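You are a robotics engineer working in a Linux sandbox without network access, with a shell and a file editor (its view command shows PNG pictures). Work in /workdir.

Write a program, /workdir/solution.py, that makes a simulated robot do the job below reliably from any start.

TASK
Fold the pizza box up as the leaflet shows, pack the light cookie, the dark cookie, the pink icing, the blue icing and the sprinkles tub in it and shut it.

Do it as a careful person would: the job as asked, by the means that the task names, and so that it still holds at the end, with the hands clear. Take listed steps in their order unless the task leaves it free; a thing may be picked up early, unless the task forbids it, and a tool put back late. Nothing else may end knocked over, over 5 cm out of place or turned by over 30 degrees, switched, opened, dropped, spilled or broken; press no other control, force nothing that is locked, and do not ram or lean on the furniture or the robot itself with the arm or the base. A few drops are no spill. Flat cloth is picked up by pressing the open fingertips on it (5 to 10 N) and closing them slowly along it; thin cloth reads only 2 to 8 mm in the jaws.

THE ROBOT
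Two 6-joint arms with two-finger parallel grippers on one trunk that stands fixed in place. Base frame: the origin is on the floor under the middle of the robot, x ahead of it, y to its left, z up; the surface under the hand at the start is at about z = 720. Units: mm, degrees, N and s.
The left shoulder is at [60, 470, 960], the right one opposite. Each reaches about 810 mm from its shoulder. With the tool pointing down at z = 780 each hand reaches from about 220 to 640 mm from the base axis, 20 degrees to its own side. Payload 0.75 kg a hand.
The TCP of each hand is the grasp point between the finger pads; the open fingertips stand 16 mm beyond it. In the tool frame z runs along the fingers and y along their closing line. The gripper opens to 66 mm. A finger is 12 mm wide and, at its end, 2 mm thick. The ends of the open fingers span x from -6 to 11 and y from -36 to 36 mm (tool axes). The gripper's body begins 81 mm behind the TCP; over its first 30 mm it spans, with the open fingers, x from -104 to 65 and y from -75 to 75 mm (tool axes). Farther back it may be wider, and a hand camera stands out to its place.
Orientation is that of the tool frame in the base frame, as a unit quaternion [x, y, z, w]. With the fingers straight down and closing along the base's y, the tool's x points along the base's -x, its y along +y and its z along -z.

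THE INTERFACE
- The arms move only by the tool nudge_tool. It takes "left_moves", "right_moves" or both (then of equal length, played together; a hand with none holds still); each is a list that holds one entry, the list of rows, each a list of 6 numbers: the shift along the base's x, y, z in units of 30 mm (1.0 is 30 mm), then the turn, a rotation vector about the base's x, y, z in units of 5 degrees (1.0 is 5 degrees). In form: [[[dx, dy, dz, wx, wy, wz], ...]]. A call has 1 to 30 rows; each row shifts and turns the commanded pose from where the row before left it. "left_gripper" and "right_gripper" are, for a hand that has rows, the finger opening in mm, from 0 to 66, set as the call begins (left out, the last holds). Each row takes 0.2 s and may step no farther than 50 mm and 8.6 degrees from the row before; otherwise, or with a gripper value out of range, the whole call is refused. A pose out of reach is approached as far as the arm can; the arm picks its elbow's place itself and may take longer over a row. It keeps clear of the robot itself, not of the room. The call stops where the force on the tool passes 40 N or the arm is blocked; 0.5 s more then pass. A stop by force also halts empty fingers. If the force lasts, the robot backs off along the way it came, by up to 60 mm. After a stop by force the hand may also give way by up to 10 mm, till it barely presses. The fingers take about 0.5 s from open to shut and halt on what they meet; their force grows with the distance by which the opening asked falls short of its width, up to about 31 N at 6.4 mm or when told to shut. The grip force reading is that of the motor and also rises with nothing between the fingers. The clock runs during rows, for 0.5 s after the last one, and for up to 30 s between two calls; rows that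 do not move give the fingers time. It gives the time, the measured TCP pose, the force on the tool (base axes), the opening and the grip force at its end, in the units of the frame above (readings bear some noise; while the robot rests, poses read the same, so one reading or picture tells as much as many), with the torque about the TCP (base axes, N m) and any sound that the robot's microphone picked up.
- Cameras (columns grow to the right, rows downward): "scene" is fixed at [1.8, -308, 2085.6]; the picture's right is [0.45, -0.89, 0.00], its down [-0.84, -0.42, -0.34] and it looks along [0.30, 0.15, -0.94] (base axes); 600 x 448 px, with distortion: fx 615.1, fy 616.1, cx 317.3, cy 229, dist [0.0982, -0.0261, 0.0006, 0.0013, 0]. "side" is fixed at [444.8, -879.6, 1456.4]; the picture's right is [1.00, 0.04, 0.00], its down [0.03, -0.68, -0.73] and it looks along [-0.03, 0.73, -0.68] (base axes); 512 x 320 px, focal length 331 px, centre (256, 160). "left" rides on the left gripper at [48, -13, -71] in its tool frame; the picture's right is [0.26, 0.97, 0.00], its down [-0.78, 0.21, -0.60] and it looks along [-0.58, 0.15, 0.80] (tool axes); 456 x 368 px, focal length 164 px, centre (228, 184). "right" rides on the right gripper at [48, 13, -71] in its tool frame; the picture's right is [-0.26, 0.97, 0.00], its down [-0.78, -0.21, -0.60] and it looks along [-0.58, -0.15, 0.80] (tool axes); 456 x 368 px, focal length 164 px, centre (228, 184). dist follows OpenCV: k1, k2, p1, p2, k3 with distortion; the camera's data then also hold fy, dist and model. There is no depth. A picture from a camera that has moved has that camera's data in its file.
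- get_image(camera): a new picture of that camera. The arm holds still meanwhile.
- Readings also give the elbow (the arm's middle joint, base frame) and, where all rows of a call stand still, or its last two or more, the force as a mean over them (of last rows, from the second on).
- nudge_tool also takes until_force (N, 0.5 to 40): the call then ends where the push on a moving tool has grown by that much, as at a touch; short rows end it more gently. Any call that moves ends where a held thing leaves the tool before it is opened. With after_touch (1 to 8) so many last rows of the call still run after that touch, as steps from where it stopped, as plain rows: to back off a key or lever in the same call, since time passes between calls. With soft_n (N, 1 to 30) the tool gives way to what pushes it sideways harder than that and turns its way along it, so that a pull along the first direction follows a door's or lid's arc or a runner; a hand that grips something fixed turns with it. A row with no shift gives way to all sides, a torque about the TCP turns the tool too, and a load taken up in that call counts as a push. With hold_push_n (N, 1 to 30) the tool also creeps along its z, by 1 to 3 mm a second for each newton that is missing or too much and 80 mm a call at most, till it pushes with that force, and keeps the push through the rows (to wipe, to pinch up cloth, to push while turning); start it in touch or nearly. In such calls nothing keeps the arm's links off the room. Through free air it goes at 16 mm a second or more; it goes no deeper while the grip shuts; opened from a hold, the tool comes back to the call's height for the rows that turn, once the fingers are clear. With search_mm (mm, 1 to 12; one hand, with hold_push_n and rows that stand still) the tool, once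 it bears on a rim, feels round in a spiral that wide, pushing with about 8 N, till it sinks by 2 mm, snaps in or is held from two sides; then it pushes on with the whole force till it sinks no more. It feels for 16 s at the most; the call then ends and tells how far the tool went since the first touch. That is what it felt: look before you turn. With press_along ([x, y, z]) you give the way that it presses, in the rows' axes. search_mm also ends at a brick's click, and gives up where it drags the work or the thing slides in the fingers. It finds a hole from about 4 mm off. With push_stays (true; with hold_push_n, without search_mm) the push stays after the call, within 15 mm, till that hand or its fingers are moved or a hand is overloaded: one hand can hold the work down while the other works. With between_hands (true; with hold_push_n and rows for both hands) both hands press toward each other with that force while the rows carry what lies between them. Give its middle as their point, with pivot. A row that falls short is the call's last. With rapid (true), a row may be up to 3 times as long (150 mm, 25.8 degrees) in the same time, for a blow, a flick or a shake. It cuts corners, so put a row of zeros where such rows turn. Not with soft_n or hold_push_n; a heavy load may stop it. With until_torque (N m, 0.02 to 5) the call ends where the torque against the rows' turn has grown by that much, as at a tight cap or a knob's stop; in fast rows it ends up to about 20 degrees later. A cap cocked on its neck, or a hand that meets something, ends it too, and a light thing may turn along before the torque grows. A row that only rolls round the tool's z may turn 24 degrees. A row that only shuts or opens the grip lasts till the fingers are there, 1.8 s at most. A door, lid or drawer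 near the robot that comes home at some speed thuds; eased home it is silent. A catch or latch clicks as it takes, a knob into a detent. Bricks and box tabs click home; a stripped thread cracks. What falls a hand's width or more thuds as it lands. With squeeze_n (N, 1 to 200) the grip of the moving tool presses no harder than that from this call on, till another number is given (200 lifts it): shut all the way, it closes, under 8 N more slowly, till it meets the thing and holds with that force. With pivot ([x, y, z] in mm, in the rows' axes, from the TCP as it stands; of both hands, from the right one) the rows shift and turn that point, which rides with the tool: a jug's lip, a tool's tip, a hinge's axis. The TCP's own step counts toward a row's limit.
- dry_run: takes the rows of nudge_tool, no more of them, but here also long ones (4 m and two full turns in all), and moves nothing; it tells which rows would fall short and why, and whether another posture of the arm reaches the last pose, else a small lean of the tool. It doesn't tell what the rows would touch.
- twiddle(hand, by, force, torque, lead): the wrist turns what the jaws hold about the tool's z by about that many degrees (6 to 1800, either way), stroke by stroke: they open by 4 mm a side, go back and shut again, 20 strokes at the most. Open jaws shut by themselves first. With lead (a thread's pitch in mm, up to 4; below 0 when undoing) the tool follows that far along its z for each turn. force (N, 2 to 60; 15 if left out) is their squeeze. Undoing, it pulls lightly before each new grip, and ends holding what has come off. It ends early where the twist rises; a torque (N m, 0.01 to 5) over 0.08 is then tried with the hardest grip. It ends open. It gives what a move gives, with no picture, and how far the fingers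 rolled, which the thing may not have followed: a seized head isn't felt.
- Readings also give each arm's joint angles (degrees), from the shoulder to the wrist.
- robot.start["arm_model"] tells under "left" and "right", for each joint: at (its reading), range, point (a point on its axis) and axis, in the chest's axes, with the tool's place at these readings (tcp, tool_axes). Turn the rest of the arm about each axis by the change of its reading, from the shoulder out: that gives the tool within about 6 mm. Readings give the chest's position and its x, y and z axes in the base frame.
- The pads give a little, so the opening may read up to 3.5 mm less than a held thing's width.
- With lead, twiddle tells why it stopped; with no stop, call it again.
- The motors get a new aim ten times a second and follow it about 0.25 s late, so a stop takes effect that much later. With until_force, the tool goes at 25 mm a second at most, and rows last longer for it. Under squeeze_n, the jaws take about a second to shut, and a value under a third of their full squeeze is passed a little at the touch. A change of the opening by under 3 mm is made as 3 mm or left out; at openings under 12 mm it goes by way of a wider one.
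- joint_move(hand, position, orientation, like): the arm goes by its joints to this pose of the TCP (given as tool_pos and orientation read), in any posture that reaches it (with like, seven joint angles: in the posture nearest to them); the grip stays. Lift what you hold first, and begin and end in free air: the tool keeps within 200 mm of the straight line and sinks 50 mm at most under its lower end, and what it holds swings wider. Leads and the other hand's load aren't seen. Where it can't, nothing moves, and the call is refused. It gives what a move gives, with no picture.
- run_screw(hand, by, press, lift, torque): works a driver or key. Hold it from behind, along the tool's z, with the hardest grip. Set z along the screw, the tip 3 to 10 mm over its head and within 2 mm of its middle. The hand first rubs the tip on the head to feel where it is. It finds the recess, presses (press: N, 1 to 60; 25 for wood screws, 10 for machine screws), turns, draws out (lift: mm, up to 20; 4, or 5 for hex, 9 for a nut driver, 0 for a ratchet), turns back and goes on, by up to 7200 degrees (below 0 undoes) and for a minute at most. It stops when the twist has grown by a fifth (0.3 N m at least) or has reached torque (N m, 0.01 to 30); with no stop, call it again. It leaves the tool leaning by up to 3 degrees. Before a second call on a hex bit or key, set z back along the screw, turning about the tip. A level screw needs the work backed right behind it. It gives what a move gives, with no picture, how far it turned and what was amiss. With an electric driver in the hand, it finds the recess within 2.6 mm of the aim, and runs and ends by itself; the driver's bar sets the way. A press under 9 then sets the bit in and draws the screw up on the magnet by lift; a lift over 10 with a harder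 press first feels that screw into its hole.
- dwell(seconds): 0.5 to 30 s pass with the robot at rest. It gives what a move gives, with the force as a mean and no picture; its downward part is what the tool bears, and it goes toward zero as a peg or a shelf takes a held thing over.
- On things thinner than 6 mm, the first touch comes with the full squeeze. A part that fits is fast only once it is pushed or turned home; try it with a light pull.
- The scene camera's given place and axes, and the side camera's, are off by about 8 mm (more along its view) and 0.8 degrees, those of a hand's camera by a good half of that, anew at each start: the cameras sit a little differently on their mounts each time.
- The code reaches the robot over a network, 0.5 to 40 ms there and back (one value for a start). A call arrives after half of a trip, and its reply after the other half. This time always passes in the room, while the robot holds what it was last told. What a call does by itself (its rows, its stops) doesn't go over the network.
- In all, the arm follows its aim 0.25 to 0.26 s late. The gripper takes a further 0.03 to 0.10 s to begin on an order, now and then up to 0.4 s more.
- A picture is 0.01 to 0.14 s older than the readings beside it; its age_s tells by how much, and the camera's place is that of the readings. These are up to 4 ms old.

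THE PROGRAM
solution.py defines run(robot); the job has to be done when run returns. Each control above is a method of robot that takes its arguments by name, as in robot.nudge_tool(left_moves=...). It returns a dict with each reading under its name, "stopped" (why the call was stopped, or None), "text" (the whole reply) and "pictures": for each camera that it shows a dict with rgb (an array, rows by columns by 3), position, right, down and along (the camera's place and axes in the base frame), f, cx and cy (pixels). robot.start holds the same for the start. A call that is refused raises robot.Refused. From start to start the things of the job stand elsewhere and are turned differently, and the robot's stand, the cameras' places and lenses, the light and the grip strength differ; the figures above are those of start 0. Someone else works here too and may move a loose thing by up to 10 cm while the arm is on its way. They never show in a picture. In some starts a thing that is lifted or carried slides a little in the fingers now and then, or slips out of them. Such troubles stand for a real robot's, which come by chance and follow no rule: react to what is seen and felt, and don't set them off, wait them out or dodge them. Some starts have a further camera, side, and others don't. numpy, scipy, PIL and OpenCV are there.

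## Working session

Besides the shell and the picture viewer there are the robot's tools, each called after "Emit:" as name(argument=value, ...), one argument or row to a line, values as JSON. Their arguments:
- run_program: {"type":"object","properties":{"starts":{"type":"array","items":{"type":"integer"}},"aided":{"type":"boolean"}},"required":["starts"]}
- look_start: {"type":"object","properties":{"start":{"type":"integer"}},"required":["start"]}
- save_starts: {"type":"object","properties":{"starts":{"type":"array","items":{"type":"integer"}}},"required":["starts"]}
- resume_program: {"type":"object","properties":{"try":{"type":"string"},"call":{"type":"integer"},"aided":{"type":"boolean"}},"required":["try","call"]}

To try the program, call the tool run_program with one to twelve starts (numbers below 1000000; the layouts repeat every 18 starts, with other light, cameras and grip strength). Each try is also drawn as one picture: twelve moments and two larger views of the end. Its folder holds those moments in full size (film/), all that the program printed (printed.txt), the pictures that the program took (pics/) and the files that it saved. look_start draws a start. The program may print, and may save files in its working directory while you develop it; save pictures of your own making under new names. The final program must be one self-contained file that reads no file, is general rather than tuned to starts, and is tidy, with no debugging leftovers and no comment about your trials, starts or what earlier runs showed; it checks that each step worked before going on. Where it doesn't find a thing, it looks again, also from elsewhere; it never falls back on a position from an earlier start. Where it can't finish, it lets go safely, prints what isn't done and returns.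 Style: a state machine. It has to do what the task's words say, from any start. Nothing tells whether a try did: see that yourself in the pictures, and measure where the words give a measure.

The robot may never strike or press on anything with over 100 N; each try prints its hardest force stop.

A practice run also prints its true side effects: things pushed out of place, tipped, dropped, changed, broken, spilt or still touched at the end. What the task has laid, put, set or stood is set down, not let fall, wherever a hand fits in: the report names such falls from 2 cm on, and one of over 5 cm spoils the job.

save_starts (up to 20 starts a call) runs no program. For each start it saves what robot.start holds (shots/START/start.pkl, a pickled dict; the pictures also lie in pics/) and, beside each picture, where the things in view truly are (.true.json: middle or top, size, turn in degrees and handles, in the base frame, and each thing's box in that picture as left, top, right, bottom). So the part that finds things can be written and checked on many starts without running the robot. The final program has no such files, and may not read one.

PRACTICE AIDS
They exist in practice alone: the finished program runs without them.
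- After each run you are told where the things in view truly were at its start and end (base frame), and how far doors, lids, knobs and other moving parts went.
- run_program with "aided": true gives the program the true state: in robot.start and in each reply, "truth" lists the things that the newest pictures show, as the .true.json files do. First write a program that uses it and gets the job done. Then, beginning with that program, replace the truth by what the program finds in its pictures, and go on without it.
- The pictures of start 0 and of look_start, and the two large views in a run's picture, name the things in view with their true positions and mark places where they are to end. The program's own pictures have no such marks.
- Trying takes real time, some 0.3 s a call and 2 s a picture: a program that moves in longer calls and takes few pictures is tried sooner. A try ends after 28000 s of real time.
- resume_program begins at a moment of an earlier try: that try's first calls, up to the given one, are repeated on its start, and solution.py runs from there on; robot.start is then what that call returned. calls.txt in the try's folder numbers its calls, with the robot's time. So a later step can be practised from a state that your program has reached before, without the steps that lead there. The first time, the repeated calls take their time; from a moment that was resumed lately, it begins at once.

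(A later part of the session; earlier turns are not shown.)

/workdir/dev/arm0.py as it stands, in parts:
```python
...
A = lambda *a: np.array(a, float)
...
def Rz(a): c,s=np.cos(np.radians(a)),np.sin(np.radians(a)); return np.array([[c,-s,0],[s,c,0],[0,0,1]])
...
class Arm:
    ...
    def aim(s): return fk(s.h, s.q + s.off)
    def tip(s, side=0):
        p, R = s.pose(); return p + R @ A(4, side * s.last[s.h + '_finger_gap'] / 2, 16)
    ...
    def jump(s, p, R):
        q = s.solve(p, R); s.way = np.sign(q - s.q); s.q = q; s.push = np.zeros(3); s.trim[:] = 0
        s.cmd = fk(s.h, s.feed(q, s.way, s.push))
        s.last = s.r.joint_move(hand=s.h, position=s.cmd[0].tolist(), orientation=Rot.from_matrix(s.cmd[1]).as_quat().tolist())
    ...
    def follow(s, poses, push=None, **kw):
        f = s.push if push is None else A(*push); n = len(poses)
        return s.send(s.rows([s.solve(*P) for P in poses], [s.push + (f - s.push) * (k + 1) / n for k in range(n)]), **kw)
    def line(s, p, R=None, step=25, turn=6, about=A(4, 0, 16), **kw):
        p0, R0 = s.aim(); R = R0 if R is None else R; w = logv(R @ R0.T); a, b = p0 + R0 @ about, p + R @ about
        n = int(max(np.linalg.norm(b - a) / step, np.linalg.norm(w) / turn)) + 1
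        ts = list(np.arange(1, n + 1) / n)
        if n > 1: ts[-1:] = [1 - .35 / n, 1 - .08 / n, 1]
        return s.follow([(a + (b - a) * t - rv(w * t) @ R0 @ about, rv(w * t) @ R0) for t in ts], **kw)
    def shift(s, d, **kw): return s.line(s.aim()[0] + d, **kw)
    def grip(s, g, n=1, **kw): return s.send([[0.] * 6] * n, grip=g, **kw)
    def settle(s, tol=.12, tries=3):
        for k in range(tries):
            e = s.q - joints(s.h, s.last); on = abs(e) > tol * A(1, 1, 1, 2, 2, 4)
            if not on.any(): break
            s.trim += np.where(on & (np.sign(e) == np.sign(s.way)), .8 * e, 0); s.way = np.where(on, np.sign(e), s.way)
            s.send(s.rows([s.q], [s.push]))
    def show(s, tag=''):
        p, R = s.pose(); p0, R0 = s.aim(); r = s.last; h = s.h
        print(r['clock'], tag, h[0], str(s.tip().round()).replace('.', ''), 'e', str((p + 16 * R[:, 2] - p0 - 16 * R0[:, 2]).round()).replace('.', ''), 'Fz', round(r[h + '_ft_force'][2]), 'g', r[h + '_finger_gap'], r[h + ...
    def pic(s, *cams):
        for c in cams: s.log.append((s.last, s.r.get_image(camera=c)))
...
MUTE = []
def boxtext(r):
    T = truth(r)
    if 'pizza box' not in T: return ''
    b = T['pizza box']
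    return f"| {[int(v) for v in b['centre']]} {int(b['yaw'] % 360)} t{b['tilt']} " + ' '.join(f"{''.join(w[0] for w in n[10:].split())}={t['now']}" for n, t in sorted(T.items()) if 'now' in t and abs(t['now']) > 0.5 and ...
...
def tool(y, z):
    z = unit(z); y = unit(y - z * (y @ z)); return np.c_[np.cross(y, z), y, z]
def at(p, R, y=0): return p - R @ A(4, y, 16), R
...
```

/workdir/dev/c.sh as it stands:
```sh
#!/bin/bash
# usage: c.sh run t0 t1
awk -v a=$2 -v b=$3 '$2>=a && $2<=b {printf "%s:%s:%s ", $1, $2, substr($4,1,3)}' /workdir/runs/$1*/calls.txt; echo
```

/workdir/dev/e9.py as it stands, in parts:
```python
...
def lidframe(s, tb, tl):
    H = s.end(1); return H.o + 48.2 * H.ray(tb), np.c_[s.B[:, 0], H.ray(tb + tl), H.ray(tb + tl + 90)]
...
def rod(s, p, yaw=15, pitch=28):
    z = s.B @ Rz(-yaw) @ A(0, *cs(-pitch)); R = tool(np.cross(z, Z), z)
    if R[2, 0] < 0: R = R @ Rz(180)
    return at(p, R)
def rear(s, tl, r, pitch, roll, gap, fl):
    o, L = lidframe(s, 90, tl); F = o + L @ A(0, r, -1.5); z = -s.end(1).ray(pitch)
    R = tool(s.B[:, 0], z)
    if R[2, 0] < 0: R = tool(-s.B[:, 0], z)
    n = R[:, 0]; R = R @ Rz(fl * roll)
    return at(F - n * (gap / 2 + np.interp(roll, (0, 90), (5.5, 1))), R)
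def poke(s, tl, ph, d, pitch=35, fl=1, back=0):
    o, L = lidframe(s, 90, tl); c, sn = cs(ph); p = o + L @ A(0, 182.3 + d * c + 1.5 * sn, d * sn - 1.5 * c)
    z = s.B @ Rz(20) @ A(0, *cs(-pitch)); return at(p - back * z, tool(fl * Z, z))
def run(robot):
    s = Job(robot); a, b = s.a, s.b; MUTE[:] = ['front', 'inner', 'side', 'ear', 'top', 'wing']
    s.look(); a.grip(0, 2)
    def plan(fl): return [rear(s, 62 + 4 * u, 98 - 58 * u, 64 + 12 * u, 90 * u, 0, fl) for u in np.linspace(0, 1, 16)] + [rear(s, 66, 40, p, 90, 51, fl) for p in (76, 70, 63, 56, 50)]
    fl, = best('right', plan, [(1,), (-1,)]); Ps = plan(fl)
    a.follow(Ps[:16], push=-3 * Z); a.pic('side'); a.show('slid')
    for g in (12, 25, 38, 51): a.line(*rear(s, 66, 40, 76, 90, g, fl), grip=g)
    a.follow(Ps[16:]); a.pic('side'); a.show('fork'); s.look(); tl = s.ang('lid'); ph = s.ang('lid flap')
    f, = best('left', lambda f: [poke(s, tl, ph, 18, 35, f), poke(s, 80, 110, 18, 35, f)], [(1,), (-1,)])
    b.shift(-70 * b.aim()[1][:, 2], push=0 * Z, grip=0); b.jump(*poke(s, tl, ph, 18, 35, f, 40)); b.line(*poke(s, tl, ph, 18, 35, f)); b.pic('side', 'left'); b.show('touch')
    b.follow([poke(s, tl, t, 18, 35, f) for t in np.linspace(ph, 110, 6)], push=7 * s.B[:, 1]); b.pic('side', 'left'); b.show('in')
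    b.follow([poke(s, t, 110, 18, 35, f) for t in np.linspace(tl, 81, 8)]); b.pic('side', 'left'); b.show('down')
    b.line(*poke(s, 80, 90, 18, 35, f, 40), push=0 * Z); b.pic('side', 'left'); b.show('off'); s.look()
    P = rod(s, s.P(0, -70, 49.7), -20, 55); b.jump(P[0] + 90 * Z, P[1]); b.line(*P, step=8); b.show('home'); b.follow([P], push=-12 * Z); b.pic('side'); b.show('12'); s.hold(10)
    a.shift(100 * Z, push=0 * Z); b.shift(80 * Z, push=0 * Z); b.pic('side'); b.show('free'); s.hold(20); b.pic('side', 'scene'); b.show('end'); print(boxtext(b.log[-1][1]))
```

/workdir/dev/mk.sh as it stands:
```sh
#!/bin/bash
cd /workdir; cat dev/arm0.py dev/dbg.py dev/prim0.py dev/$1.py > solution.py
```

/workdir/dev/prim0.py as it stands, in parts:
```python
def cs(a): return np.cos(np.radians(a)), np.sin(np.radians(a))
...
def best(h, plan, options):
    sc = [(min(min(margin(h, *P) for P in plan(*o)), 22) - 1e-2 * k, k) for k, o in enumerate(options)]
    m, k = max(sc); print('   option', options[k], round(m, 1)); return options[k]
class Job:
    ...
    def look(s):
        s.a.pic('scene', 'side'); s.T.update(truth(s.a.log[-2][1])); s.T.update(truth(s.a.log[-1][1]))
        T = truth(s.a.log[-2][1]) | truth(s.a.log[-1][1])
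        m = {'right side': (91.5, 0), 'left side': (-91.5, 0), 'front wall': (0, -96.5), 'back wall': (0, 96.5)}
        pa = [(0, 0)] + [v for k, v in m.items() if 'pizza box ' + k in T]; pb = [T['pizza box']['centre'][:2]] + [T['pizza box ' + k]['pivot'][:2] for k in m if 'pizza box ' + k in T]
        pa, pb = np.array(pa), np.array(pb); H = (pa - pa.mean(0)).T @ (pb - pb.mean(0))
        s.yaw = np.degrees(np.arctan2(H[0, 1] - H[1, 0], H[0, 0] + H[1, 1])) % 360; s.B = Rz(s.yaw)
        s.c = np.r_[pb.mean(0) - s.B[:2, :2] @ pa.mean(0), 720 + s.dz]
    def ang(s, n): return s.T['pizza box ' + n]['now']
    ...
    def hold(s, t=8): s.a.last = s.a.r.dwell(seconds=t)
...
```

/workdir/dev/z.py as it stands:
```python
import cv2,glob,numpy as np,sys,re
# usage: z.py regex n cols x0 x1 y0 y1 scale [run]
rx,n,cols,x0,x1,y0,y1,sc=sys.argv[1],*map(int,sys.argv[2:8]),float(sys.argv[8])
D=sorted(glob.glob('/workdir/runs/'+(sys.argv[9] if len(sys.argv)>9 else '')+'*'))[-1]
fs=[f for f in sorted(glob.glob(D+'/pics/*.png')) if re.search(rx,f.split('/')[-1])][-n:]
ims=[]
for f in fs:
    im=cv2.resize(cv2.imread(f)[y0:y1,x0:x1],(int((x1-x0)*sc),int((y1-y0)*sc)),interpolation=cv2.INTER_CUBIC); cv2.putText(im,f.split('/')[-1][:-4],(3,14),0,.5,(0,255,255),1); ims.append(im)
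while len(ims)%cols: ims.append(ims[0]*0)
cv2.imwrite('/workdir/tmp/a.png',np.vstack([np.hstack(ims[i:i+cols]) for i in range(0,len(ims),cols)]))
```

Emit:
resume_program(
  try="047_start13",
  call=459,
  aided=true,
)

```text
start 13: the program ran to its end; ended at 835 s after 40 calls; force stops 1, the hardest at 40 N; side effects: kit box flap is still touched; picture: runs/048_start13/film.png
truly, at the start (base frame, mm): pizza box middle [358.0, -161.0, 721.0], turned -180.0 degrees; light cookie middle [331.0, 256.0, 732.0], turned -92.0 degrees; pizza box inside top [358.0, -163.0, 723.0], turned -180.0 degrees; dark cookie middle [341.0, 179.0, 732.0], turned -72.0 degrees; pink icing middle [418.0, 253.0, 735.0], turned -92.0 degrees; blue icing middle [426.0, 176.0, 735.0], turned -92.0 degrees; sprinkles tub middle [500.0, 212.0, 735.0], turned -92.0 degrees; pizza box right front ear middle [242.0, -39.0, 721.0], turned to -0.0 degrees (shut 90.0, open 0.0); pizza box front wall middle [358.0, -40.0, 721.0], turned to -0.0 degrees (shut 90.0, open 0.0); pizza box wall top middle [358.0, -13.0, 721.0], turned to -0.0 degrees (shut 90.0, open 0.0); pizza box inner wall middle [358.0, 14.0, 721.0], turned to 0.0 degrees (shut 90.0, open 0.0); pizza box right side middle [243.0, -162.0, 721.0], turned to 0.0 degrees (shut 90.0, open 0.0); teal party tray middle [412.0, 215.0, 725.0], turned -92.0 degrees; pizza box left front ear middle [473.0, -38.0, 721.0], turned to -0.0 degrees (shut 90.0, open 0.0); pizza box left side middle [474.0, -161.0, 721.0], turned to 0.0 degrees (shut 90.0, open 0.0); pizza box right back ear middle [243.0, -282.0, 721.0], turned to 0.0 degrees (shut 90.0, open 0.0)
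truly, at the end (base frame, mm): pizza box middle [378.0, -95.0, 721.0], turned 178.0 degrees; light cookie middle [331.0, 256.0, 732.0], turned -92.0 degrees; dark cookie middle [341.0, 179.0, 732.0], turned -72.0 degrees; blue icing middle [426.0, 176.0, 735.0], turned -92.0 degrees; sprinkles tub middle [500.0, 212.0, 735.0], turned -92.0 degrees; pizza box lid flap middle [381.0, -16.0, 861.0], turned to 6.6 degrees (shut 90.0, open 0.0); pizza box wall top middle [381.0, -1.0, 770.0], turned to 84.0 degrees (shut 90.0, open 0.0); pizza box lid middle [378.0, -115.0, 812.0], turned to 68.6 degrees (shut 90.0, open 0.0); pizza box inner wall middle [381.0, -5.0, 747.0], turned to 95.1 degrees (shut 90.0, open 0.0); pizza box front wall middle [381.0, 2.0, 746.0], turned to 89.4 degrees (shut 90.0, open 0.0); pizza box right lid wing middle [291.0, -101.0, 796.0], turned to 89.6 degrees (shut 90.0, open 0.0); pizza box back wall middle [375.0, -194.0, 746.0], turned to 83.9 degrees (shut 90.0, open 0.0); pizza box right side middle [287.0, -92.0, 746.0], turned to 91.4 degrees (shut 90.0, open 0.0); teal party tray middle [412.0, 215.0, 725.0], turned -92.0 degrees; box leaflet middle [764.0, -90.0, 853.0], turned -90.0 degrees
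truly, parts that move: pizza box right front ear turns from 90 (shut) to 0 (open) degrees: -0 at the start, -0 to -0 on the way, -0 at the end; pizza box front wall turns from 90 (shut) to 0 (open) degrees: -0 at the start, -0 to 90.5 on the way, 89.4 at the end; pizza box wall top turns from 90 (shut) to 0 (open) degrees: -0 at the start, -0 to 84 on the way, 84 at the end; pizza box inner wall turns from 90 (shut) to 0 (open) degrees: 0 at the start, 0 to 95.5 on the way, 95.1 at the end; pizza box right side turns from 90 (shut) to 0 (open) degrees: 0 at the start, 0 to 91.4 on the way, 91.4 at the end; pizza box left front ear turns from 90 (shut) to 0 (open) degrees: -0 at the start, -0 to -0 on the way, -0 at the end; pizza box left side turns from 90 (shut) to 0 (open) degrees: 0 at the start, 0 to 90.1 on the way, 90 at the end; pizza box right back ear turns from 90 (shut) to 0 (open) degrees: 0 at the start, 0 to 90.8 on the way, 89.4 at the end
restored /workdir/runs/047_start13/state.pkl 771.4
   option (-1,) 20.1
776.4 slid r [ 378 -151  793] e [3 1 3] Fz 5 g 0.0 26.1  | [376, -91, 721] 179 t0 bw=88.7 l=63.7 lf=66.2
781.8 fork r [ 375 -171  774] e [-0  0  1] Fz 9 g 51.4 0.9  | [377, -90, 721] 179 t0 bw=90.5 l=61.7 lf=67.4
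   option (-1,) 7.4
786.8 touch l [380 -10 849] e [3 2 0] Fz 7 g 0.0 25.8  | [375, -88, 721] 181 t0 bw=88.4 l=64.1 lf=74.4
788.6 in l [385 -18 844] e [7 5 3] Fz 11 g 0.0 25.9  | [378, -91, 723] 179 t1 bw=84.5 l=71.6 lf=83.1
STOP stopped in row 8 (left hand): the force on the tool passed its limit at 40 N (the readings are from after the stop); the commanded pose is now the measured one
791.3 down l [390 -11 807] e [ 0  0 -0] Fz 1 g 0.0 0.8  | [382, -100, 721] 178 t0 bw=86.6 l=80.6 lf=73.1
792.6 off l [368  22 823] e [ 1 -6 14] Fz -10 g 0.0 0.0  | [381, -100, 721] 179 t0 bw=86.3 l=72.5 lf=67.4
799.5 home l [382 -34 781] e [-0 -4  9] Fz 11 g 0.0 0.1  | [381, -100, 721] 178 t0 bw=87.2 l=91.4 lf=7.7
800.2 12 l [382 -34 781] e [-0 -5  8] Fz 13 g 0.0 0.0  | [381, -100, 721] 178 t0 bw=87.2 l=91.4 lf=5.7
814.4 free l [382 -31 852] e [-1 -2 -0] Fz -10 g 0.0 0.0  | [378, -95, 721] 178 t0 bw=84.5 l=71.0 lf=6.5
814.4 end l [382 -31 852] e [-1 -2 -0] Fz -10 g 0.0 0.0  | [378, -95, 721] 178 t0 bw=84.5 l=71.0 lf=6.5
| [378, -95, 721] 178 t0 bw=83.9 l=68.6 lf=6.6
```

```bash
cd /workdir && ls runs/048_start13/pics/*.png | xargs -n1 basename | tr '\n' ' '; python3 dev/z.py 'left' 4 4 60 400 0 300 0.94; cp tmp/a.png tmp/b.png; python3 dev/z.py 'side' 12 6 150 300 70 220 1.42; python3 -c "
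import cv2,numpy as np
a=cv2.imread('/workdir/tmp/a.png');b=cv2.imread('/workdir/tmp/b.png');w=min(a.shape[1],b.shape[1]);cv2.imwrite('/workdir/tmp/a.png',np.vstack([a[:,:w],b[:,:w]]))"
```

```text
523_scene.png 524_side.png 527_side.png 533_side.png 534_scene.png 535_side.png 539_side.png 540_left.png 542_side.png 543_left.png 545_side.png 546_left.png 548_side.png 549_left.png 550_scene.png 551_side.png 555_side.png 559_side.png 562_side.png 563_scene.png 
```

View /workdir/tmp/a.png

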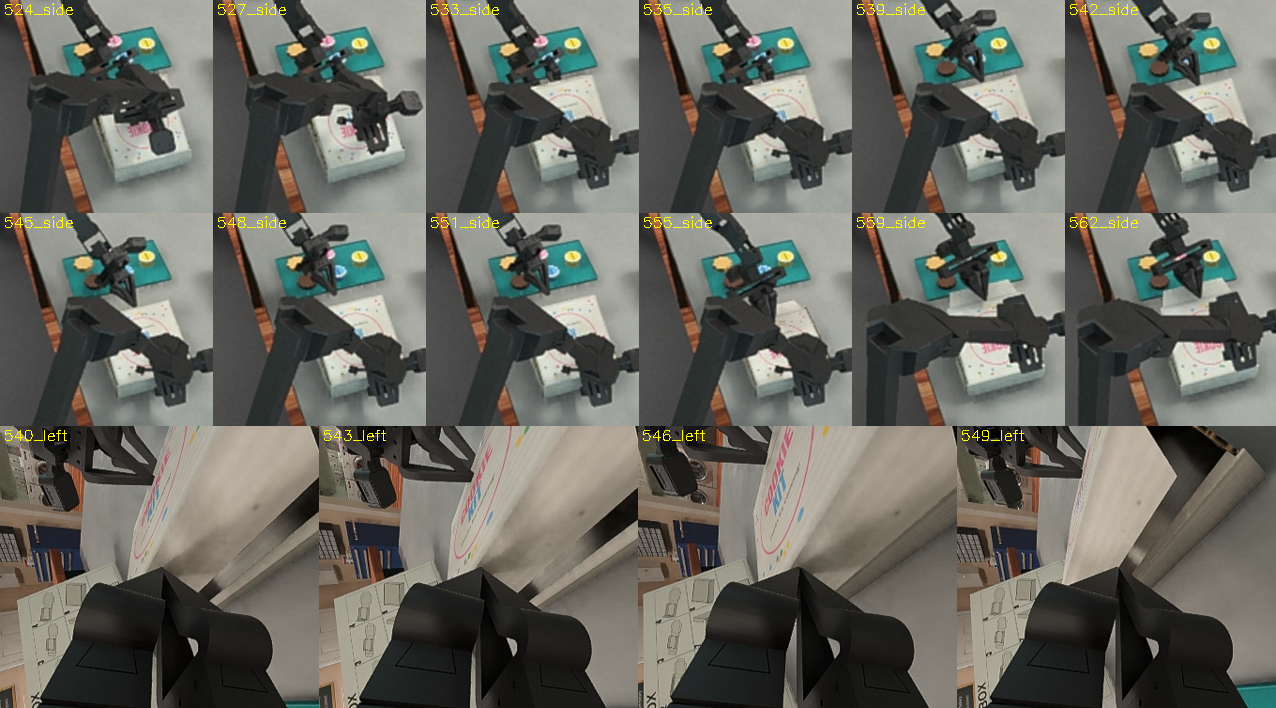

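```bash
cd /workdir && dev/c.sh 048 779 787 && python3 - <<'EOF'
s=open('dev/e9.py').read()
s=s[:s.index('def run')]+'''def run(robot):
    s = Job(robot); a, b = s.a, s.b; MUTE[:] = ['front', 'inner', 'side', 'ear', 'top', 'wing']
    s.look(); tl = s.ang('lid'); ph = s.ang('lid flap'); d = 25
    f, = best('left', lambda f: [poke(s, tl, ph, d, 35, f), poke(s, 80, 110, d, 35, f)], [(1,), (-1,)])
    b.shift(-70 * b.aim()[1][:, 2], push=0 * Z, grip=0); b.jump(*poke(s, tl, ph, d, 35, f, 40)); b.line(*poke(s, tl, ph, d, 35, f, 3)); b.pic('side'); b.show('touch')
    ex = np.zeros(3)
    def go(t, p, n=1):
        nonlocal ex
        P = poke(s, t, p, d, 35, f); b.line(P[0] + ex, P[1], step=5, push=6 * s.B[:, 1])
        want = P[0] + P[1] @ A(4, 0, 16); ex = np.clip(ex + .8 * (want - b.tip()), -12, 12); b.pic('side'); b.show((t, p, ex.round().tolist()))
    go(tl, 90); go(tl, 112); go(tl + 3, 115); go(70, 115); go(75, 115); go(79, 112); b.pic('left')
    go(80.5, 95)
    b.line(*poke(s, 80, 90, d, 35, f, 50), push=0 * Z); b.pic('side', 'left'); b.show('off'); s.look()
    P = rod(s, s.P(0, -70, 49.7), -20, 55); b.jump(P[0] + 90 * Z, P[1]); b.line(*P, step=8); b.show('home'); b.follow([P], push=-12 * Z); b.pic('side'); b.show('12'); s.hold(10)
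    a.shift(100 * Z, push=0 * Z); b.shift(180 * Z, push=0 * Z); b.pic('side'); b.show('free'); s.hold(20); b.pic('side', 'scene'); print(boxtext(b.log[-1][1]))
'''
open('dev/e9.py','w').write(s)
EOF
dev/mk.sh e9
```

```text
467:779.6:nud 468:780.3:nud 469:781.8:nud 470:781.9:get 471:781.9:get 472:781.9:get 473:783.5:nud 474:785.5:joi 475:786.8:nud 476:786.8:get 477:786.8:get 
```

Emit:
resume_program(
  try="048_start13",
  call=469,
  aided=true,
)

```text
start 13: the program ran to its end; ended at 843 s after 37 calls; force stops 0; side effects: kit box lid is still touched; picture: runs/049_start13/film.png
truly, at the start (base frame, mm): pizza box middle [358.0, -161.0, 721.0], turned -180.0 degrees; light cookie middle [331.0, 256.0, 732.0], turned -92.0 degrees; pizza box inside top [358.0, -163.0, 723.0], turned -180.0 degrees; dark cookie middle [341.0, 179.0, 732.0], turned -72.0 degrees; pink icing middle [418.0, 253.0, 735.0], turned -92.0 degrees; blue icing middle [426.0, 176.0, 735.0], turned -92.0 degrees; sprinkles tub middle [500.0, 212.0, 735.0], turned -92.0 degrees; pizza box right front ear middle [242.0, -39.0, 721.0], turned to -0.0 degrees (shut 90.0, open 0.0); pizza box front wall middle [358.0, -40.0, 721.0], turned to -0.0 degrees (shut 90.0, open 0.0); pizza box wall top middle [358.0, -13.0, 721.0], turned to -0.0 degrees (shut 90.0, open 0.0); pizza box inner wall middle [358.0, 14.0, 721.0], turned to 0.0 degrees (shut 90.0, open 0.0); pizza box right side middle [243.0, -162.0, 721.0], turned to 0.0 degrees (shut 90.0, open 0.0); teal party tray middle [412.0, 215.0, 725.0], turned -92.0 degrees; pizza box left front ear middle [473.0, -38.0, 721.0], turned to -0.0 degrees (shut 90.0, open 0.0); pizza box left side middle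 [474.0, -161.0, 721.0], turned to 0.0 degrees (shut 90.0, open 0.0); pizza box right back ear middle [243.0, -282.0, 721.0], turned to 0.0 degrees (shut 90.0, open 0.0)
truly, at the end (base frame, mm): pizza box middle [371.0, -88.0, 721.0], turned -180.0 degrees; light cookie middle [331.0, 256.0, 732.0], turned -92.0 degrees; pizza box inside top [371.0, -90.0, 723.0], turned -180.0 degrees; dark cookie middle [341.0, 179.0, 732.0], turned -72.0 degrees; pink icing middle [418.0, 253.0, 735.0], turned -92.0 degrees; blue icing middle [426.0, 176.0, 735.0], turned -92.0 degrees; sprinkles tub middle [500.0, 212.0, 735.0], turned -92.0 degrees; pizza box lid middle [372.0, -173.0, 845.0], turned to 58.1 degrees (shut 90.0, open 0.0); pizza box lid flap middle [372.0, -123.0, 944.0], turned to 10.8 degrees (shut 90.0, open 0.0); pizza box right lid wing middle [285.0, -155.0, 840.0], turned to 89.8 degrees (shut 90.0, open 0.0); pizza box back wall middle [372.0, -198.0, 742.0], turned to 56.8 degrees (shut 90.0, open 0.0); pizza box left side middle [463.0, -88.0, 746.0], turned to 90.0 degrees (shut 90.0, open 0.0); pizza box right side middle [281.0, -89.0, 746.0], turned to 91.4 degrees (shut 90.0, open 0.0); pizza box wall top middle [371.0, 5.0, 770.0], turned to 83.9 degrees (shut 90.0, open 0.0); pizza box inner wall middle [371.0, 1.0, 747.0], turned to 95.2 degrees (shut 90.0, open 0.0); pizza box front wall middle [371.0, 8.0, 746.0], turned to 89.4 degrees (shut 90.0, open 0.0)
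truly, parts that move: pizza box right front ear turns from 90 (shut) to 0 (open) degrees: -0 at the start, -0 to -0 on the way, -0 at the end; pizza box front wall turns from 90 (shut) to 0 (open) degrees: -0 at the start, -0 to 90.5 on the way, 89.4 at the end; pizza box wall top turns from 90 (shut) to 0 (open) degrees: -0 at the start, -0 to 83.9 on the way, 83.9 at the end; pizza box inner wall turns from 90 (shut) to 0 (open) degrees: 0 at the start, 0 to 95.5 on the way, 95.2 at the end; pizza box right side turns from 90 (shut) to 0 (open) degrees: 0 at the start, 0 to 91.4 on the way, 91.4 at the end; pizza box left front ear turns from 90 (shut) to 0 (open) degrees: -0 at the start, -0 to -0 on the way, -0 at the end; pizza box left side turns from 90 (shut) to 0 (open) degrees: 0 at the start, 0 to 90.1 on the way, 90 at the end; pizza box right back ear turns from 90 (shut) to 0 (open) degrees: 0 at the start, 0 to 90.8 on the way, 89.4 at the end
restored /workdir/runs/048_start13/state.pkl 781.8
   option (-1,) 8.3
786.8 touch l [378  -3 846] e [ 1  0 -0] Fz 5 g 0.0 25.3  | [373, -88, 721] 181 t0 bw=90.2 l=62.5 lf=67.7
788.4 (61.7, 90, [-2.0, -0.0, -2.0]) l [381 -13 840] e [3 0 3] Fz 8 g 0.0 25.1  | [375, -89, 722] 181 t0 bw=84.4 l=70.7 lf=90.4
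789.9 (61.7, 112, [-6.0, -3.0, -3.0]) l [382 -19 836] e [7 3 4] Fz 10 g 0.0 26.3  | [376, -94, 732] 181 t6 bw=85.7 l=78.0 lf=84.2
791.6 (64.7, 115, [-9.0, -4.0, -6.0]) l [382 -18 829] e [10  5  7] Fz 13 g 0.0 26.3  | [376, -95, 734] 181 t8 bw=86.0 l=81.2 lf=84.1
793.4 (70, 115, [1.0, 1.0, -0.0]) l [365 -23 802] e [-4 -3 -1] Fz 5 g 0.0 25.9  | [376, -94, 721] 180 t0 bw=84.9 l=73.3 lf=124.3
795.1 (75, 115, [3.0, 4.0, -2.0]) l [376 -17 797] e [-3 -4  2] Fz 6 g 0.0 26.0  | [375, -94, 721] 180 t0 bw=85.0 l=73.4 lf=113.1
796.7 (79, 112, [4.0, 4.0, -2.0]) l [376 -12 782] e [-4 -4  2] Fz 5 g 0.0 25.8  | [375, -93, 721] 180 t0 bw=85.1 l=73.6 lf=94.9
798.1 (80.5, 95, [5.0, 5.0, -1.0]) l [377  -5 777] e [-5 -5  1] Fz 4 g 0.0 25.3  | [375, -93, 721] 180 t0 bw=85.1 l=73.7 lf=74.0
799.7 off l [364  37 807] e [-1  0 -1] Fz -10 g 0.0 25.9  | [374, -92, 721] 180 t0 bw=85.2 l=73.6 lf=70.1
806.6 home l [375 -25 781] e [ 1 -4  8] Fz 12 g 0.0 25.8  | [375, -92, 721] 180 t0 bw=87.3 l=91.3 lf=7.6
807.3 12 l [375 -26 780] e [ 1 -4  8] Fz 13 g 0.0 25.4  | [375, -93, 721] 180 t0 bw=87.3 l=91.4 lf=4.3
822.3 free l [374 -23 952] e [-0 -1  0] Fz -9 g 0.0 25.8  | [371, -88, 721] 180 t0 bw=57.3 l=58.1 lf=10.8
| [371, -88, 721] 180 t0 bw=56.8 l=58.1 lf=10.8
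```

```bash
cd /workdir && python3 - <<'EOF'
s=open('dev/e9.py').read()
s=s[:s.index('def run')]+'''def horn(s, y, z, pitch, fl):
    d = s.B @ Rz(12) @ A(0, *cs(-pitch)); return at(s.P(0, y, z), tool(fl * s.B[:, 1], d))
def run(robot):
    s = Job(robot); a, b = s.a, s.b; MUTE[:] = ['front', 'inner', 'side', 'ear', 'top', 'wing']
    s.look()
    def press(tl, f):
        g = (40 * cs(tl)[1] + 1.5) / cs(55)[1]; a.line(*rear(s, tl, 40, 55, 90, g, -1), grip=g, push=-f * Z)
    f, = best('left', lambda f: [horn(s, -135, 90, 55, f), horn(s, -84, 48, 55, f)], [(1,), (-1,)])
    b.shift(-70 * b.aim()[1][:, 2], push=0 * Z, grip=0); b.jump(*horn(s, -140, 95, 55, f)); press(70, 3); b.line(*horn(s, -118, 78, 55, f)); b.pic('side'); b.show('ready')
    b.line(*horn(s, -100, 66, 55, f), step=5, push=2 * s.B[:, 1]); b.pic('side'); b.show('half')
    b.line(*horn(s, -83, 55, 55, f), step=5, push=4 * s.B[:, 1]); b.settle(); b.pic('side', 'left'); b.show('over')
    b.line(*horn(s, -83, 46, 55, f), step=5, push=4 * s.B[:, 1] - 5 * Z); b.pic('side'); b.show('hook')
    for tl, fo in ((74, 5), (78, 7), (82, 9), (85, 10)): press(tl, fo); b.pic('side'); b.show(tl)
    b.pic('left')
    b.shift(-70 * b.aim()[1][:, 2], push=0 * Z); b.pic('side', 'left'); b.show('off'); press(91, 12); b.pic('side'); b.show('pressed')
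    s.look(); P = rod(s, s.P(0, -70, 49.7), -20, 55); b.jump(P[0] + 70 * Z, P[1]); b.line(*P, step=8); b.show('home'); b.follow([P], push=-12 * Z); b.pic('side'); b.show('12'); s.hold(10)
    a.shift(100 * Z, push=0 * Z); b.shift(180 * Z, push=0 * Z); b.pic('side'); b.show('free'); s.hold(30); b.pic('side', 'scene'); print(boxtext(b.log[-1][1]))
'''
open('dev/e9.py','w').write(s)
EOF
dev/mk.sh e9
```

```text
(no output)
```

Emit:
resume_program(
  try="048_start13",
  call=469,
  aided=true,
)

```text
start 13: the program ran to its end; ended at 853 s after 44 calls; force stops 0; side effects: none; picture: runs/050_start13/film.png
truly, at the start (base frame, mm): pizza box middle [358.0, -161.0, 721.0], turned -180.0 degrees; light cookie middle [331.0, 256.0, 732.0], turned -92.0 degrees; pizza box inside top [358.0, -163.0, 723.0], turned -180.0 degrees; dark cookie middle [341.0, 179.0, 732.0], turned -72.0 degrees; pink icing middle [418.0, 253.0, 735.0], turned -92.0 degrees; blue icing middle [426.0, 176.0, 735.0], turned -92.0 degrees; sprinkles tub middle [500.0, 212.0, 735.0], turned -92.0 degrees; pizza box right front ear middle [242.0, -39.0, 721.0], turned to -0.0 degrees (shut 90.0, open 0.0); pizza box front wall middle [358.0, -40.0, 721.0], turned to -0.0 degrees (shut 90.0, open 0.0); pizza box wall top middle [358.0, -13.0, 721.0], turned to -0.0 degrees (shut 90.0, open 0.0); pizza box inner wall middle [358.0, 14.0, 721.0], turned to 0.0 degrees (shut 90.0, open 0.0); pizza box right side middle [243.0, -162.0, 721.0], turned to 0.0 degrees (shut 90.0, open 0.0); teal party tray middle [412.0, 215.0, 725.0], turned -92.0 degrees; pizza box left front ear middle [473.0, -38.0, 721.0], turned to -0.0 degrees (shut 90.0, open 0.0); pizza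 box left side middle [474.0, -161.0, 721.0], turned to 0.0 degrees (shut 90.0, open 0.0); pizza box right back ear middle [243.0, -282.0, 721.0], turned to 0.0 degrees (shut 90.0, open 0.0)
truly, at the end (base frame, mm): pizza box middle [377.0, -75.0, 721.0], turned -178.0 degrees; light cookie middle [331.0, 256.0, 732.0], turned -92.0 degrees; pizza box inside top [377.0, -77.0, 723.0], turned -178.0 degrees; dark cookie middle [341.0, 179.0, 732.0], turned -72.0 degrees; pink icing middle [418.0, 253.0, 735.0], turned -92.0 degrees; blue icing middle [426.0, 176.0, 735.0], turned -92.0 degrees; sprinkles tub middle [500.0, 212.0, 735.0], turned -92.0 degrees; pizza box lid middle [379.0, -158.0, 845.0], turned to 58.4 degrees (shut 90.0, open 0.0); pizza box lid flap middle [378.0, -119.0, 947.0], turned to -25.6 degrees (shut 90.0, open 0.0); pizza box left lid wing middle [466.0, -138.0, 839.0], turned to 88.0 degrees (shut 90.0, open 0.0); pizza box right lid wing middle [292.0, -142.0, 839.0], turned to 90.0 degrees (shut 90.0, open 0.0); pizza box back wall middle [380.0, -185.0, 742.0], turned to 57.1 degrees (shut 90.0, open 0.0); pizza box left side middle [469.0, -73.0, 746.0], turned to 90.0 degrees (shut 90.0, open 0.0); pizza box right side middle [286.0, -77.0, 746.0], turned to 91.4 degrees (shut 90.0, open 0.0); pizza box wall top middle [375.0, 19.0, 770.0], turned to 83.9 degrees (shut 90.0, open 0.0); pizza box inner wall middle [375.0, 15.0, 747.0], turned to 95.2 degrees (shut 90.0, open 0.0)
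truly, parts that move: pizza box right front ear turns from 90 (shut) to 0 (open) degrees: -0 at the start, -0 to -0 on the way, -0 at the end; pizza box front wall turns from 90 (shut) to 0 (open) degrees: -0 at the start, -0 to 90.4 on the way, 89.4 at the end; pizza box wall top turns from 90 (shut) to 0 (open) degrees: -0 at the start, -0 to 83.9 on the way, 83.9 at the end; pizza box inner wall turns from 90 (shut) to 0 (open) degrees: 0 at the start, 0 to 95.4 on the way, 95.2 at the end; pizza box right side turns from 90 (shut) to 0 (open) degrees: 0 at the start, 0 to 91.4 on the way, 91.4 at the end; pizza box left front ear turns from 90 (shut) to 0 (open) degrees: -0 at the start, -0 to -0 on the way, -0 at the end; pizza box left side turns from 90 (shut) to 0 (open) degrees: 0 at the start, 0 to 90 on the way, 90 at the end; pizza box right back ear turns from 90 (shut) to 0 (open) degrees: 0 at the start, 0 to 90.8 on the way, 90.8 at the end
restored /workdir/runs/048_start13/state.pkl 781.8
   option (-1,) 10.9
787.8 ready l [379  26 801] e [ 0 -1 -0] Fz 5 g 0.0 25.4  | [377, -81, 721] 182 t0 bw=90.5 l=60.7 lf=67.2
789.8 half l [378   8 790] e [-0 -1  1] Fz 5 g 0.0 26.2  | [377, -81, 721] 182 t0 bw=90.5 l=59.4 lf=74.7
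794.0 over l [378  -7 777] e [-0  1 -1] Fz -9 g 0.0 25.1  | [378, -80, 721] 182 t0 bw=90.2 l=58.5 lf=97.5
795.3 hook l [376  -5 764] e [-2  2 -5] Fz 7 g 0.0 25.8  | [378, -80, 721] 182 t0 bw=90.1 l=58.0 lf=67.6
795.3 74 l [376  -5 764] e [-2  2 -5] Fz 7 g 0.0 25.8  | [378, -80, 721] 182 t0 bw=90.1 l=58.0 lf=67.6
795.3 78 l [376  -5 764] e [-2  2 -5] Fz 7 g 0.0 25.8  | [378, -80, 721] 182 t0 bw=90.1 l=58.0 lf=67.6
795.3 82 l [376  -5 764] e [-2  2 -5] Fz 7 g 0.0 25.8  | [378, -80, 721] 182 t0 bw=90.1 l=58.0 lf=67.6
795.3 85 l [376  -5 764] e [-2  2 -5] Fz 7 g 0.0 25.8  | [378, -80, 721] 182 t0 bw=90.1 l=58.0 lf=67.6
800.5 off l [371  36 822] e [ 1  4 -4] Fz -9 g 0.0 25.5  | [380, -75, 721] 182 t0 bw=87.3 l=71.0 lf=8.2
800.5 pressed l [371  36 822] e [ 1  4 -4] Fz -9 g 0.0 25.5  | [380, -75, 721] 182 t0 bw=87.3 l=71.0 lf=8.2
806.6 home l [379  -7 776] e [ 1 -2  4] Fz 10 g 0.0 25.9  | [380, -79, 721] 181 t0 bw=87.3 l=92.8 lf=-34.9
807.4 12 l [379  -8 776] e [ 1 -2  3] Fz 11 g 0.0 25.9  | [380, -79, 721] 181 t0 bw=87.3 l=93.1 lf=-40.9
822.4 free l [377  -6 952] e [-1 -1 -0] Fz -10 g 0.0 25.6  | [377, -75, 721] 182 t0 bw=57.8 l=58.4 lf=-25.6
| [377, -75, 721] 182 t0 bw=57.1 l=58.4 lf=-25.6
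```

```bash
cd /workdir && python3 - <<'EOF'
s=open('dev/e9.py').read()
s=s[:s.index('def run')]+'''def flat(s, tl, fl, lift=0):
    o, L = lidframe(s, 89, tl + 1); R = rear(s, tl, 68, tl, 90, 60, fl)[1]
    return at(o + L @ A(0, 37, -1.5 - lift), R)
def run(robot):
    s = Job(robot); a, b = s.a, s.b; MUTE[:] = ['front', 'inner', 'side', 'ear', 'top', 'wing']
    def see(t, arm=b): arm.pic('side'); print(t, arm.tip().round(), boxtext(arm.log[-1][1]))
    s.look(); a.grip(0, 2)
    def plan(fl): return [rear(s, 62 + 6 * u, 98 - 30 * u, 64 + 14 * u, 90 * u, 0, fl) for u in np.linspace(0, 1, 16)] + [flat(s, 69, fl), flat(s, 92, fl)]
    fl, = best('right', plan, [(1,), (-1,)]); Ps = plan(fl)
    a.follow(Ps[:16], push=-2 * Z); see('slid', a)
    for g in (15, 30, 45, 60): a.line(*rear(s, 68, 68, 78, 90, g, fl), grip=g)
    a.line(*flat(s, 69, fl), turn=3); a.follow([flat(s, 69, fl)], push=-12 * Z); see('flat', a)
    f, = best('left', lambda f: [horn(s, -135, 90, 55, f), horn(s, -84, 48, 55, f)], [(1,), (-1,)])
    b.shift(3 * Z, push=0 * Z, grip=0); b.shift(-70 * b.aim()[1][:, 2]); b.jump(*horn(s, -140, 95, 55, f)); b.line(*horn(s, -120, 78, 55, f)); see('ready')
    b.line(*horn(s, -100, 66, 55, f), step=5, push=2 * s.B[:, 1]); see('half')
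    b.line(*horn(s, -83, 55, 55, f), step=5, push=3 * s.B[:, 1]); b.settle(); see('over')
    for tl in (74, 78, 82, 85): a.line(*flat(s, tl, fl), turn=2); see(tl, a)
    b.pic('left')
    b.shift(-70 * b.aim()[1][:, 2], push=0 * Z); see('off'); a.line(*flat(s, 93, fl), turn=2); see('pressed', a); s.hold(10)
    b.shift(150 * Z); a.shift(150 * Z, push=0 * Z); see('free', a); s.hold(30); see('end', a); a.pic('scene')
'''
open('dev/e9.py','w').write(s)
EOF
dev/mk.sh e9
```

```text
(no output)
```

Emit:
resume_program(
  try="047_start13",
  call=459,
  aided=true,
)

```text
start 13: the program crashed; ended at 803 s after 35 calls; force stops 0; side effects: kit box lid is still touched; picture: runs/051_start13/film.png
truly, at the start (base frame, mm): pizza box middle [358.0, -161.0, 721.0], turned -180.0 degrees; light cookie middle [331.0, 256.0, 732.0], turned -92.0 degrees; pizza box inside top [358.0, -163.0, 723.0], turned -180.0 degrees; dark cookie middle [341.0, 179.0, 732.0], turned -72.0 degrees; pink icing middle [418.0, 253.0, 735.0], turned -92.0 degrees; blue icing middle [426.0, 176.0, 735.0], turned -92.0 degrees; sprinkles tub middle [500.0, 212.0, 735.0], turned -92.0 degrees; pizza box right front ear middle [242.0, -39.0, 721.0], turned to -0.0 degrees (shut 90.0, open 0.0); pizza box front wall middle [358.0, -40.0, 721.0], turned to -0.0 degrees (shut 90.0, open 0.0); pizza box wall top middle [358.0, -13.0, 721.0], turned to -0.0 degrees (shut 90.0, open 0.0); pizza box inner wall middle [358.0, 14.0, 721.0], turned to 0.0 degrees (shut 90.0, open 0.0); pizza box right side middle [243.0, -162.0, 721.0], turned to 0.0 degrees (shut 90.0, open 0.0); teal party tray middle [412.0, 215.0, 725.0], turned -92.0 degrees; pizza box left front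 ear middle [473.0, -38.0, 721.0], turned to -0.0 degrees (shut 90.0, open 0.0); pizza box left side middle [474.0, -161.0, 721.0], turned to 0.0 degrees (shut 90.0, open 0.0); pizza box right back ear middle [243.0, -282.0, 721.0], turned to 0.0 degrees (shut 90.0, open 0.0)
truly, at the end (base frame, mm): pizza box middle [375.0, -92.0, 721.0], turned -179.0 degrees; light cookie middle [331.0, 256.0, 732.0], turned -92.0 degrees; dark cookie middle [341.0, 179.0, 732.0], turned -72.0 degrees; pink icing middle [418.0, 253.0, 735.0], turned -92.0 degrees; blue icing middle [426.0, 176.0, 735.0], turned -92.0 degrees; sprinkles tub middle [500.0, 212.0, 735.0], turned -92.0 degrees; pizza box back wall middle [377.0, -190.0, 746.0], turned to 87.2 degrees (shut 90.0, open 0.0); pizza box lid middle [375.0, -100.0, 776.0], turned to 88.4 degrees (shut 90.0, open 0.0); pizza box wall top middle [374.0, 1.0, 770.0], turned to 84.4 degrees (shut 90.0, open 0.0); pizza box lid flap middle [374.0, -7.0, 764.0], turned to 89.9 degrees (shut 90.0, open 0.0); pizza box front wall middle [374.0, 4.0, 746.0], turned to 89.4 degrees (shut 90.0, open 0.0); pizza box inner wall middle [374.0, -3.0, 747.0], turned to 94.7 degrees (shut 90.0, open 0.0); pizza box right lid wing middle [288.0, -97.0, 758.0], turned to 90.7 degrees (shut 90.0, open 0.0); pizza box left side middle [467.0, -91.0, 746.0], turned to 90.0 degrees (shut 90.0, open 0.0); pizza box right side middle [284.0, -94.0, 746.0], turned to 91.4 degrees (shut 90.0, open 0.0); teal party tray middle [412.0, 215.0, 725.0], turned -92.0 degrees
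truly, parts that move: pizza box right front ear turns from 90 (shut) to 0 (open) degrees: -0 at the start, -0 to -0 on the way, -0 at the end; pizza box front wall turns from 90 (shut) to 0 (open) degrees: -0 at the start, -0 to 90.5 on the way, 89.4 at the end; pizza box wall top turns from 90 (shut) to 0 (open) degrees: -0 at the start, -0 to 84.4 on the way, 84.4 at the end; pizza box inner wall turns from 90 (shut) to 0 (open) degrees: 0 at the start, 0 to 95.5 on the way, 94.7 at the end; pizza box right side turns from 90 (shut) to 0 (open) degrees: 0 at the start, 0 to 91.4 on the way, 91.4 at the end; pizza box left front ear turns from 90 (shut) to 0 (open) degrees: -0 at the start, -0 to -0 on the way, -0 at the end; pizza box left side turns from 90 (shut) to 0 (open) degrees: 0 at the start, 0 to 90.1 on the way, 90 at the end; pizza box right back ear turns from 90 (shut) to 0 (open) degrees: 0 at the start, 0 to 90.8 on the way, 89.5 at the end
restored /workdir/runs/047_start13/state.pkl 771.4
   option (-1,) 22.0
slid [ 378. -124.  803.] | [376, -91, 721] 179 t0 bw=84.5 l=70.9 lf=62.7
flat [ 377. -155.  791.] | [378, -89, 721] 180 t0 bw=86.7 l=67.9 lf=67.7
   option (-1,) 10.9
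ready [378.  28. 801.] | [375, -91, 721] 182 t0 bw=88.8 l=66.5 lf=67.2
half [378.   7. 789.] | [375, -91, 721] 182 t0 bw=88.8 l=66.5 lf=67.6
over [378.  -7. 777.] | [375, -92, 721] 181 t0 bw=88.4 l=66.6 lf=92.4
74 [ 376. -153.  786.] | [376, -91, 721] 181 t0 bw=90.5 l=70.7 lf=105.9
78 [ 376. -155.  780.] | [375, -92, 721] 181 t0 bw=86.5 l=81.6 lf=108.4
82 [ 376. -154.  779.] | [376, -92, 721] 181 t0 bw=86.5 l=84.0 lf=111.4
85 [ 377. -154.  779.] | [377, -92, 721] 181 t0 bw=86.7 l=85.2 lf=110.7
off [371.  33. 834.] | [375, -92, 721] 181 t0 bw=87.2 l=88.4 lf=89.9
Traceback (most recent call last):
  File "solution.py", line 397, in run
    b.shift(-70 * b.aim()[1][:, 2], push=0 * Z); see('off'); a.line(*flat(s, 93, fl), turn=2); see('pressed', a); s.hold(10)
                                                             ~~~~~~^^^^^^^^^^^^^^^^^^^^^^^^^^
  File "solution.py", line 96, in line
    return s.follow([(a + (b - a) * t - rv(w * t) @ R0 @ about, rv(w * t) @ R0) for t in ts], **kw)
           ~~~~~~~~^^^^^^^^^^^^^^^^^^^^^^^^^^^^^^^^^^^^^^^^^^^^^^^^^^^^^^^^^^^^^^^^^^^^^^^^^^^^^^^^
  File "solution.py", line 90, in follow
    return s.send(s.rows([s.solve(*P) for P in poses], [s.push + (f - s.push) * (k + 1) / n for k in range(n)]), **kw)
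                          ~~~~~~~^^^^
  File "solution.py", line 65, in solve
    assert margin(s.h, p, R) > -3, (p, ik(s.h, p, R))
           ^^^^^^^^^^^^^^^^^^^^^^
AssertionError: (array([ 372.2, -153.9,  789.6]), array([ 46.8,  32.2,  97.9,  -4.4,  48.7, 175.3]))
```

```bash
cd /workdir && tail -3 runs/051_start13/calls.txt && python3 - <<'EOF'
s=open('dev/e9.py').read()
s=s[:s.index('def run')]+'''def run(robot):
    s = Job(robot); a, b = s.a, s.b; MUTE[:] = ['front', 'inner', 'side', 'ear', 'top']
    def see(t, arm=b): arm.pic('side'); print(t, arm.tip().round(), boxtext(arm.log[-1][1]))
    b.shift(150 * Z); a.shift(100 * Z, push=0 * Z); see('free', a); s.hold(15); see('15', a); s.look()
    P = rod(s, s.P(0, -70, 49.7), -20, 55); b.jump(P[0] + 70 * Z, P[1]); b.line(*P, step=8); b.follow([P], push=-10 * Z); see('pressed'); s.hold(10)
    b.shift(150 * Z, push=0 * Z); see('free'); s.hold(30); see('30'); s.hold(30); see('60'); a.pic('scene')
'''
open('dev/e9.py','w').write(s)
EOF
dev/mk.sh e9
```

```text
492 801.3 s get_image
493 802.8 s nudge_tool
494 802.9 s get_image
```

Emit:
resume_program(
  try="051_start13",
  call=493,
  aided=true,
)

```text
start 13: the program ran to its end; ended at 902 s after 19 calls; force stops 0; side effects: none; picture: runs/052_start13/film.png
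truly, at the start (base frame, mm): pizza box middle [358.0, -161.0, 721.0], turned -180.0 degrees; light cookie middle [331.0, 256.0, 732.0], turned -92.0 degrees; pizza box inside top [358.0, -163.0, 723.0], turned -180.0 degrees; dark cookie middle [341.0, 179.0, 732.0], turned -72.0 degrees; pink icing middle [418.0, 253.0, 735.0], turned -92.0 degrees; blue icing middle [426.0, 176.0, 735.0], turned -92.0 degrees; sprinkles tub middle [500.0, 212.0, 735.0], turned -92.0 degrees; pizza box right front ear middle [242.0, -39.0, 721.0], turned to -0.0 degrees (shut 90.0, open 0.0); pizza box front wall middle [358.0, -40.0, 721.0], turned to -0.0 degrees (shut 90.0, open 0.0); pizza box wall top middle [358.0, -13.0, 721.0], turned to -0.0 degrees (shut 90.0, open 0.0); pizza box inner wall middle [358.0, 14.0, 721.0], turned to 0.0 degrees (shut 90.0, open 0.0); pizza box right side middle [243.0, -162.0, 721.0], turned to 0.0 degrees (shut 90.0, open 0.0); teal party tray middle [412.0, 215.0, 725.0], turned -92.0 degrees; pizza box left front ear middle [473.0, -38.0, 721.0], turned to -0.0 degrees (shut 90.0, open 0.0); pizza box left side middle [474.0, -161.0, 721.0], turned to 0.0 degrees (shut 90.0, open 0.0); pizza box right back ear middle [243.0, -282.0, 721.0], turned to 0.0 degrees (shut 90.0, open 0.0)
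truly, at the end (base frame, mm): pizza box middle [374.0, -91.0, 721.0], turned -179.0 degrees; light cookie middle [331.0, 256.0, 732.0], turned -92.0 degrees; pizza box inside top [374.0, -93.0, 723.0], turned -179.0 degrees; dark cookie middle [341.0, 179.0, 732.0], turned -72.0 degrees; pink icing middle [418.0, 253.0, 735.0], turned -92.0 degrees; blue icing middle [426.0, 176.0, 735.0], turned -92.0 degrees; sprinkles tub middle [500.0, 212.0, 735.0], turned -92.0 degrees; pizza box lid middle [374.0, -98.0, 766.0], turned to 94.6 degrees (shut 90.0, open 0.0); pizza box back wall middle [376.0, -188.0, 746.0], turned to 87.5 degrees (shut 90.0, open 0.0); pizza box left back ear middle [440.0, -183.0, 745.0], turned to 89.4 degrees (shut 90.0, open 0.0); pizza box wall top middle [372.0, 3.0, 770.0], turned to 84.4 degrees (shut 90.0, open 0.0); pizza box right back ear middle [312.0, -185.0, 745.0], turned to 89.5 degrees (shut 90.0, open 0.0); pizza box left side middle [465.0, -89.0, 746.0], turned to 90.0 degrees (shut 90.0, open 0.0); pizza box right lid wing middle [287.0, -97.0, 747.0], turned to 90.6 degrees (shut 90.0, open 0.0); pizza box right side middle [283.0, -92.0, 746.0], turned to 91.4 degrees (shut 90.0, open 0.0); pizza box inner wall middle [372.0, -1.0, 747.0], turned to 94.7 degrees (shut 90.0, open 0.0)
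truly, parts that move: pizza box right front ear turns from 90 (shut) to 0 (open) degrees: -0 at the start, -0 to -0 on the way, -0 at the end; pizza box front wall turns from 90 (shut) to 0 (open) degrees: -0 at the start, -0 to 90.5 on the way, 89.4 at the end; pizza box wall top turns from 90 (shut) to 0 (open) degrees: -0 at the start, -0 to 84.4 on the way, 84.4 at the end; pizza box inner wall turns from 90 (shut) to 0 (open) degrees: 0 at the start, 0 to 95.5 on the way, 94.7 at the end; pizza box right side turns from 90 (shut) to 0 (open) degrees: 0 at the start, 0 to 91.4 on the way, 91.4 at the end; pizza box left front ear turns from 90 (shut) to 0 (open) degrees: -0 at the start, -0 to -0 on the way, -0 at the end; pizza box left side turns from 90 (shut) to 0 (open) degrees: 0 at the start, 0 to 90.1 on the way, 90 at the end; pizza box right back ear turns from 90 (shut) to 0 (open) degrees: 0 at the start, 0 to 90.8 on the way, 89.5 at the end
restored /workdir/runs/051_start13/state.pkl 802.8
free [ 376. -150.  878.] | [375, -92, 721] 181 t0 bw=87.0 llw=88.7 l=88.7 lf=89.6 rlw=90.7
15 [ 378. -148.  883.] | [375, -92, 721] 181 t0 bw=87.0 llw=88.7 l=88.7 lf=89.6 rlw=90.7
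pressed [372. -24. 771.] | [375, -93, 721] 181 t0 bw=87.8 llw=88.7 l=94.2 lf=85.6 rlw=90.6
free [373. -23. 923.] | [374, -91, 721] 181 t0 bw=87.5 llw=88.7 l=94.6 lf=85.2
30 [373. -23. 923.] | [374, -91, 721] 181 t0 bw=87.5 llw=88.7 l=94.6 rlw=90.6
60 [373. -23. 923.] | [374, -91, 721] 181 t0 bw=87.5 llw=88.7 l=94.6 rlw=90.6
```

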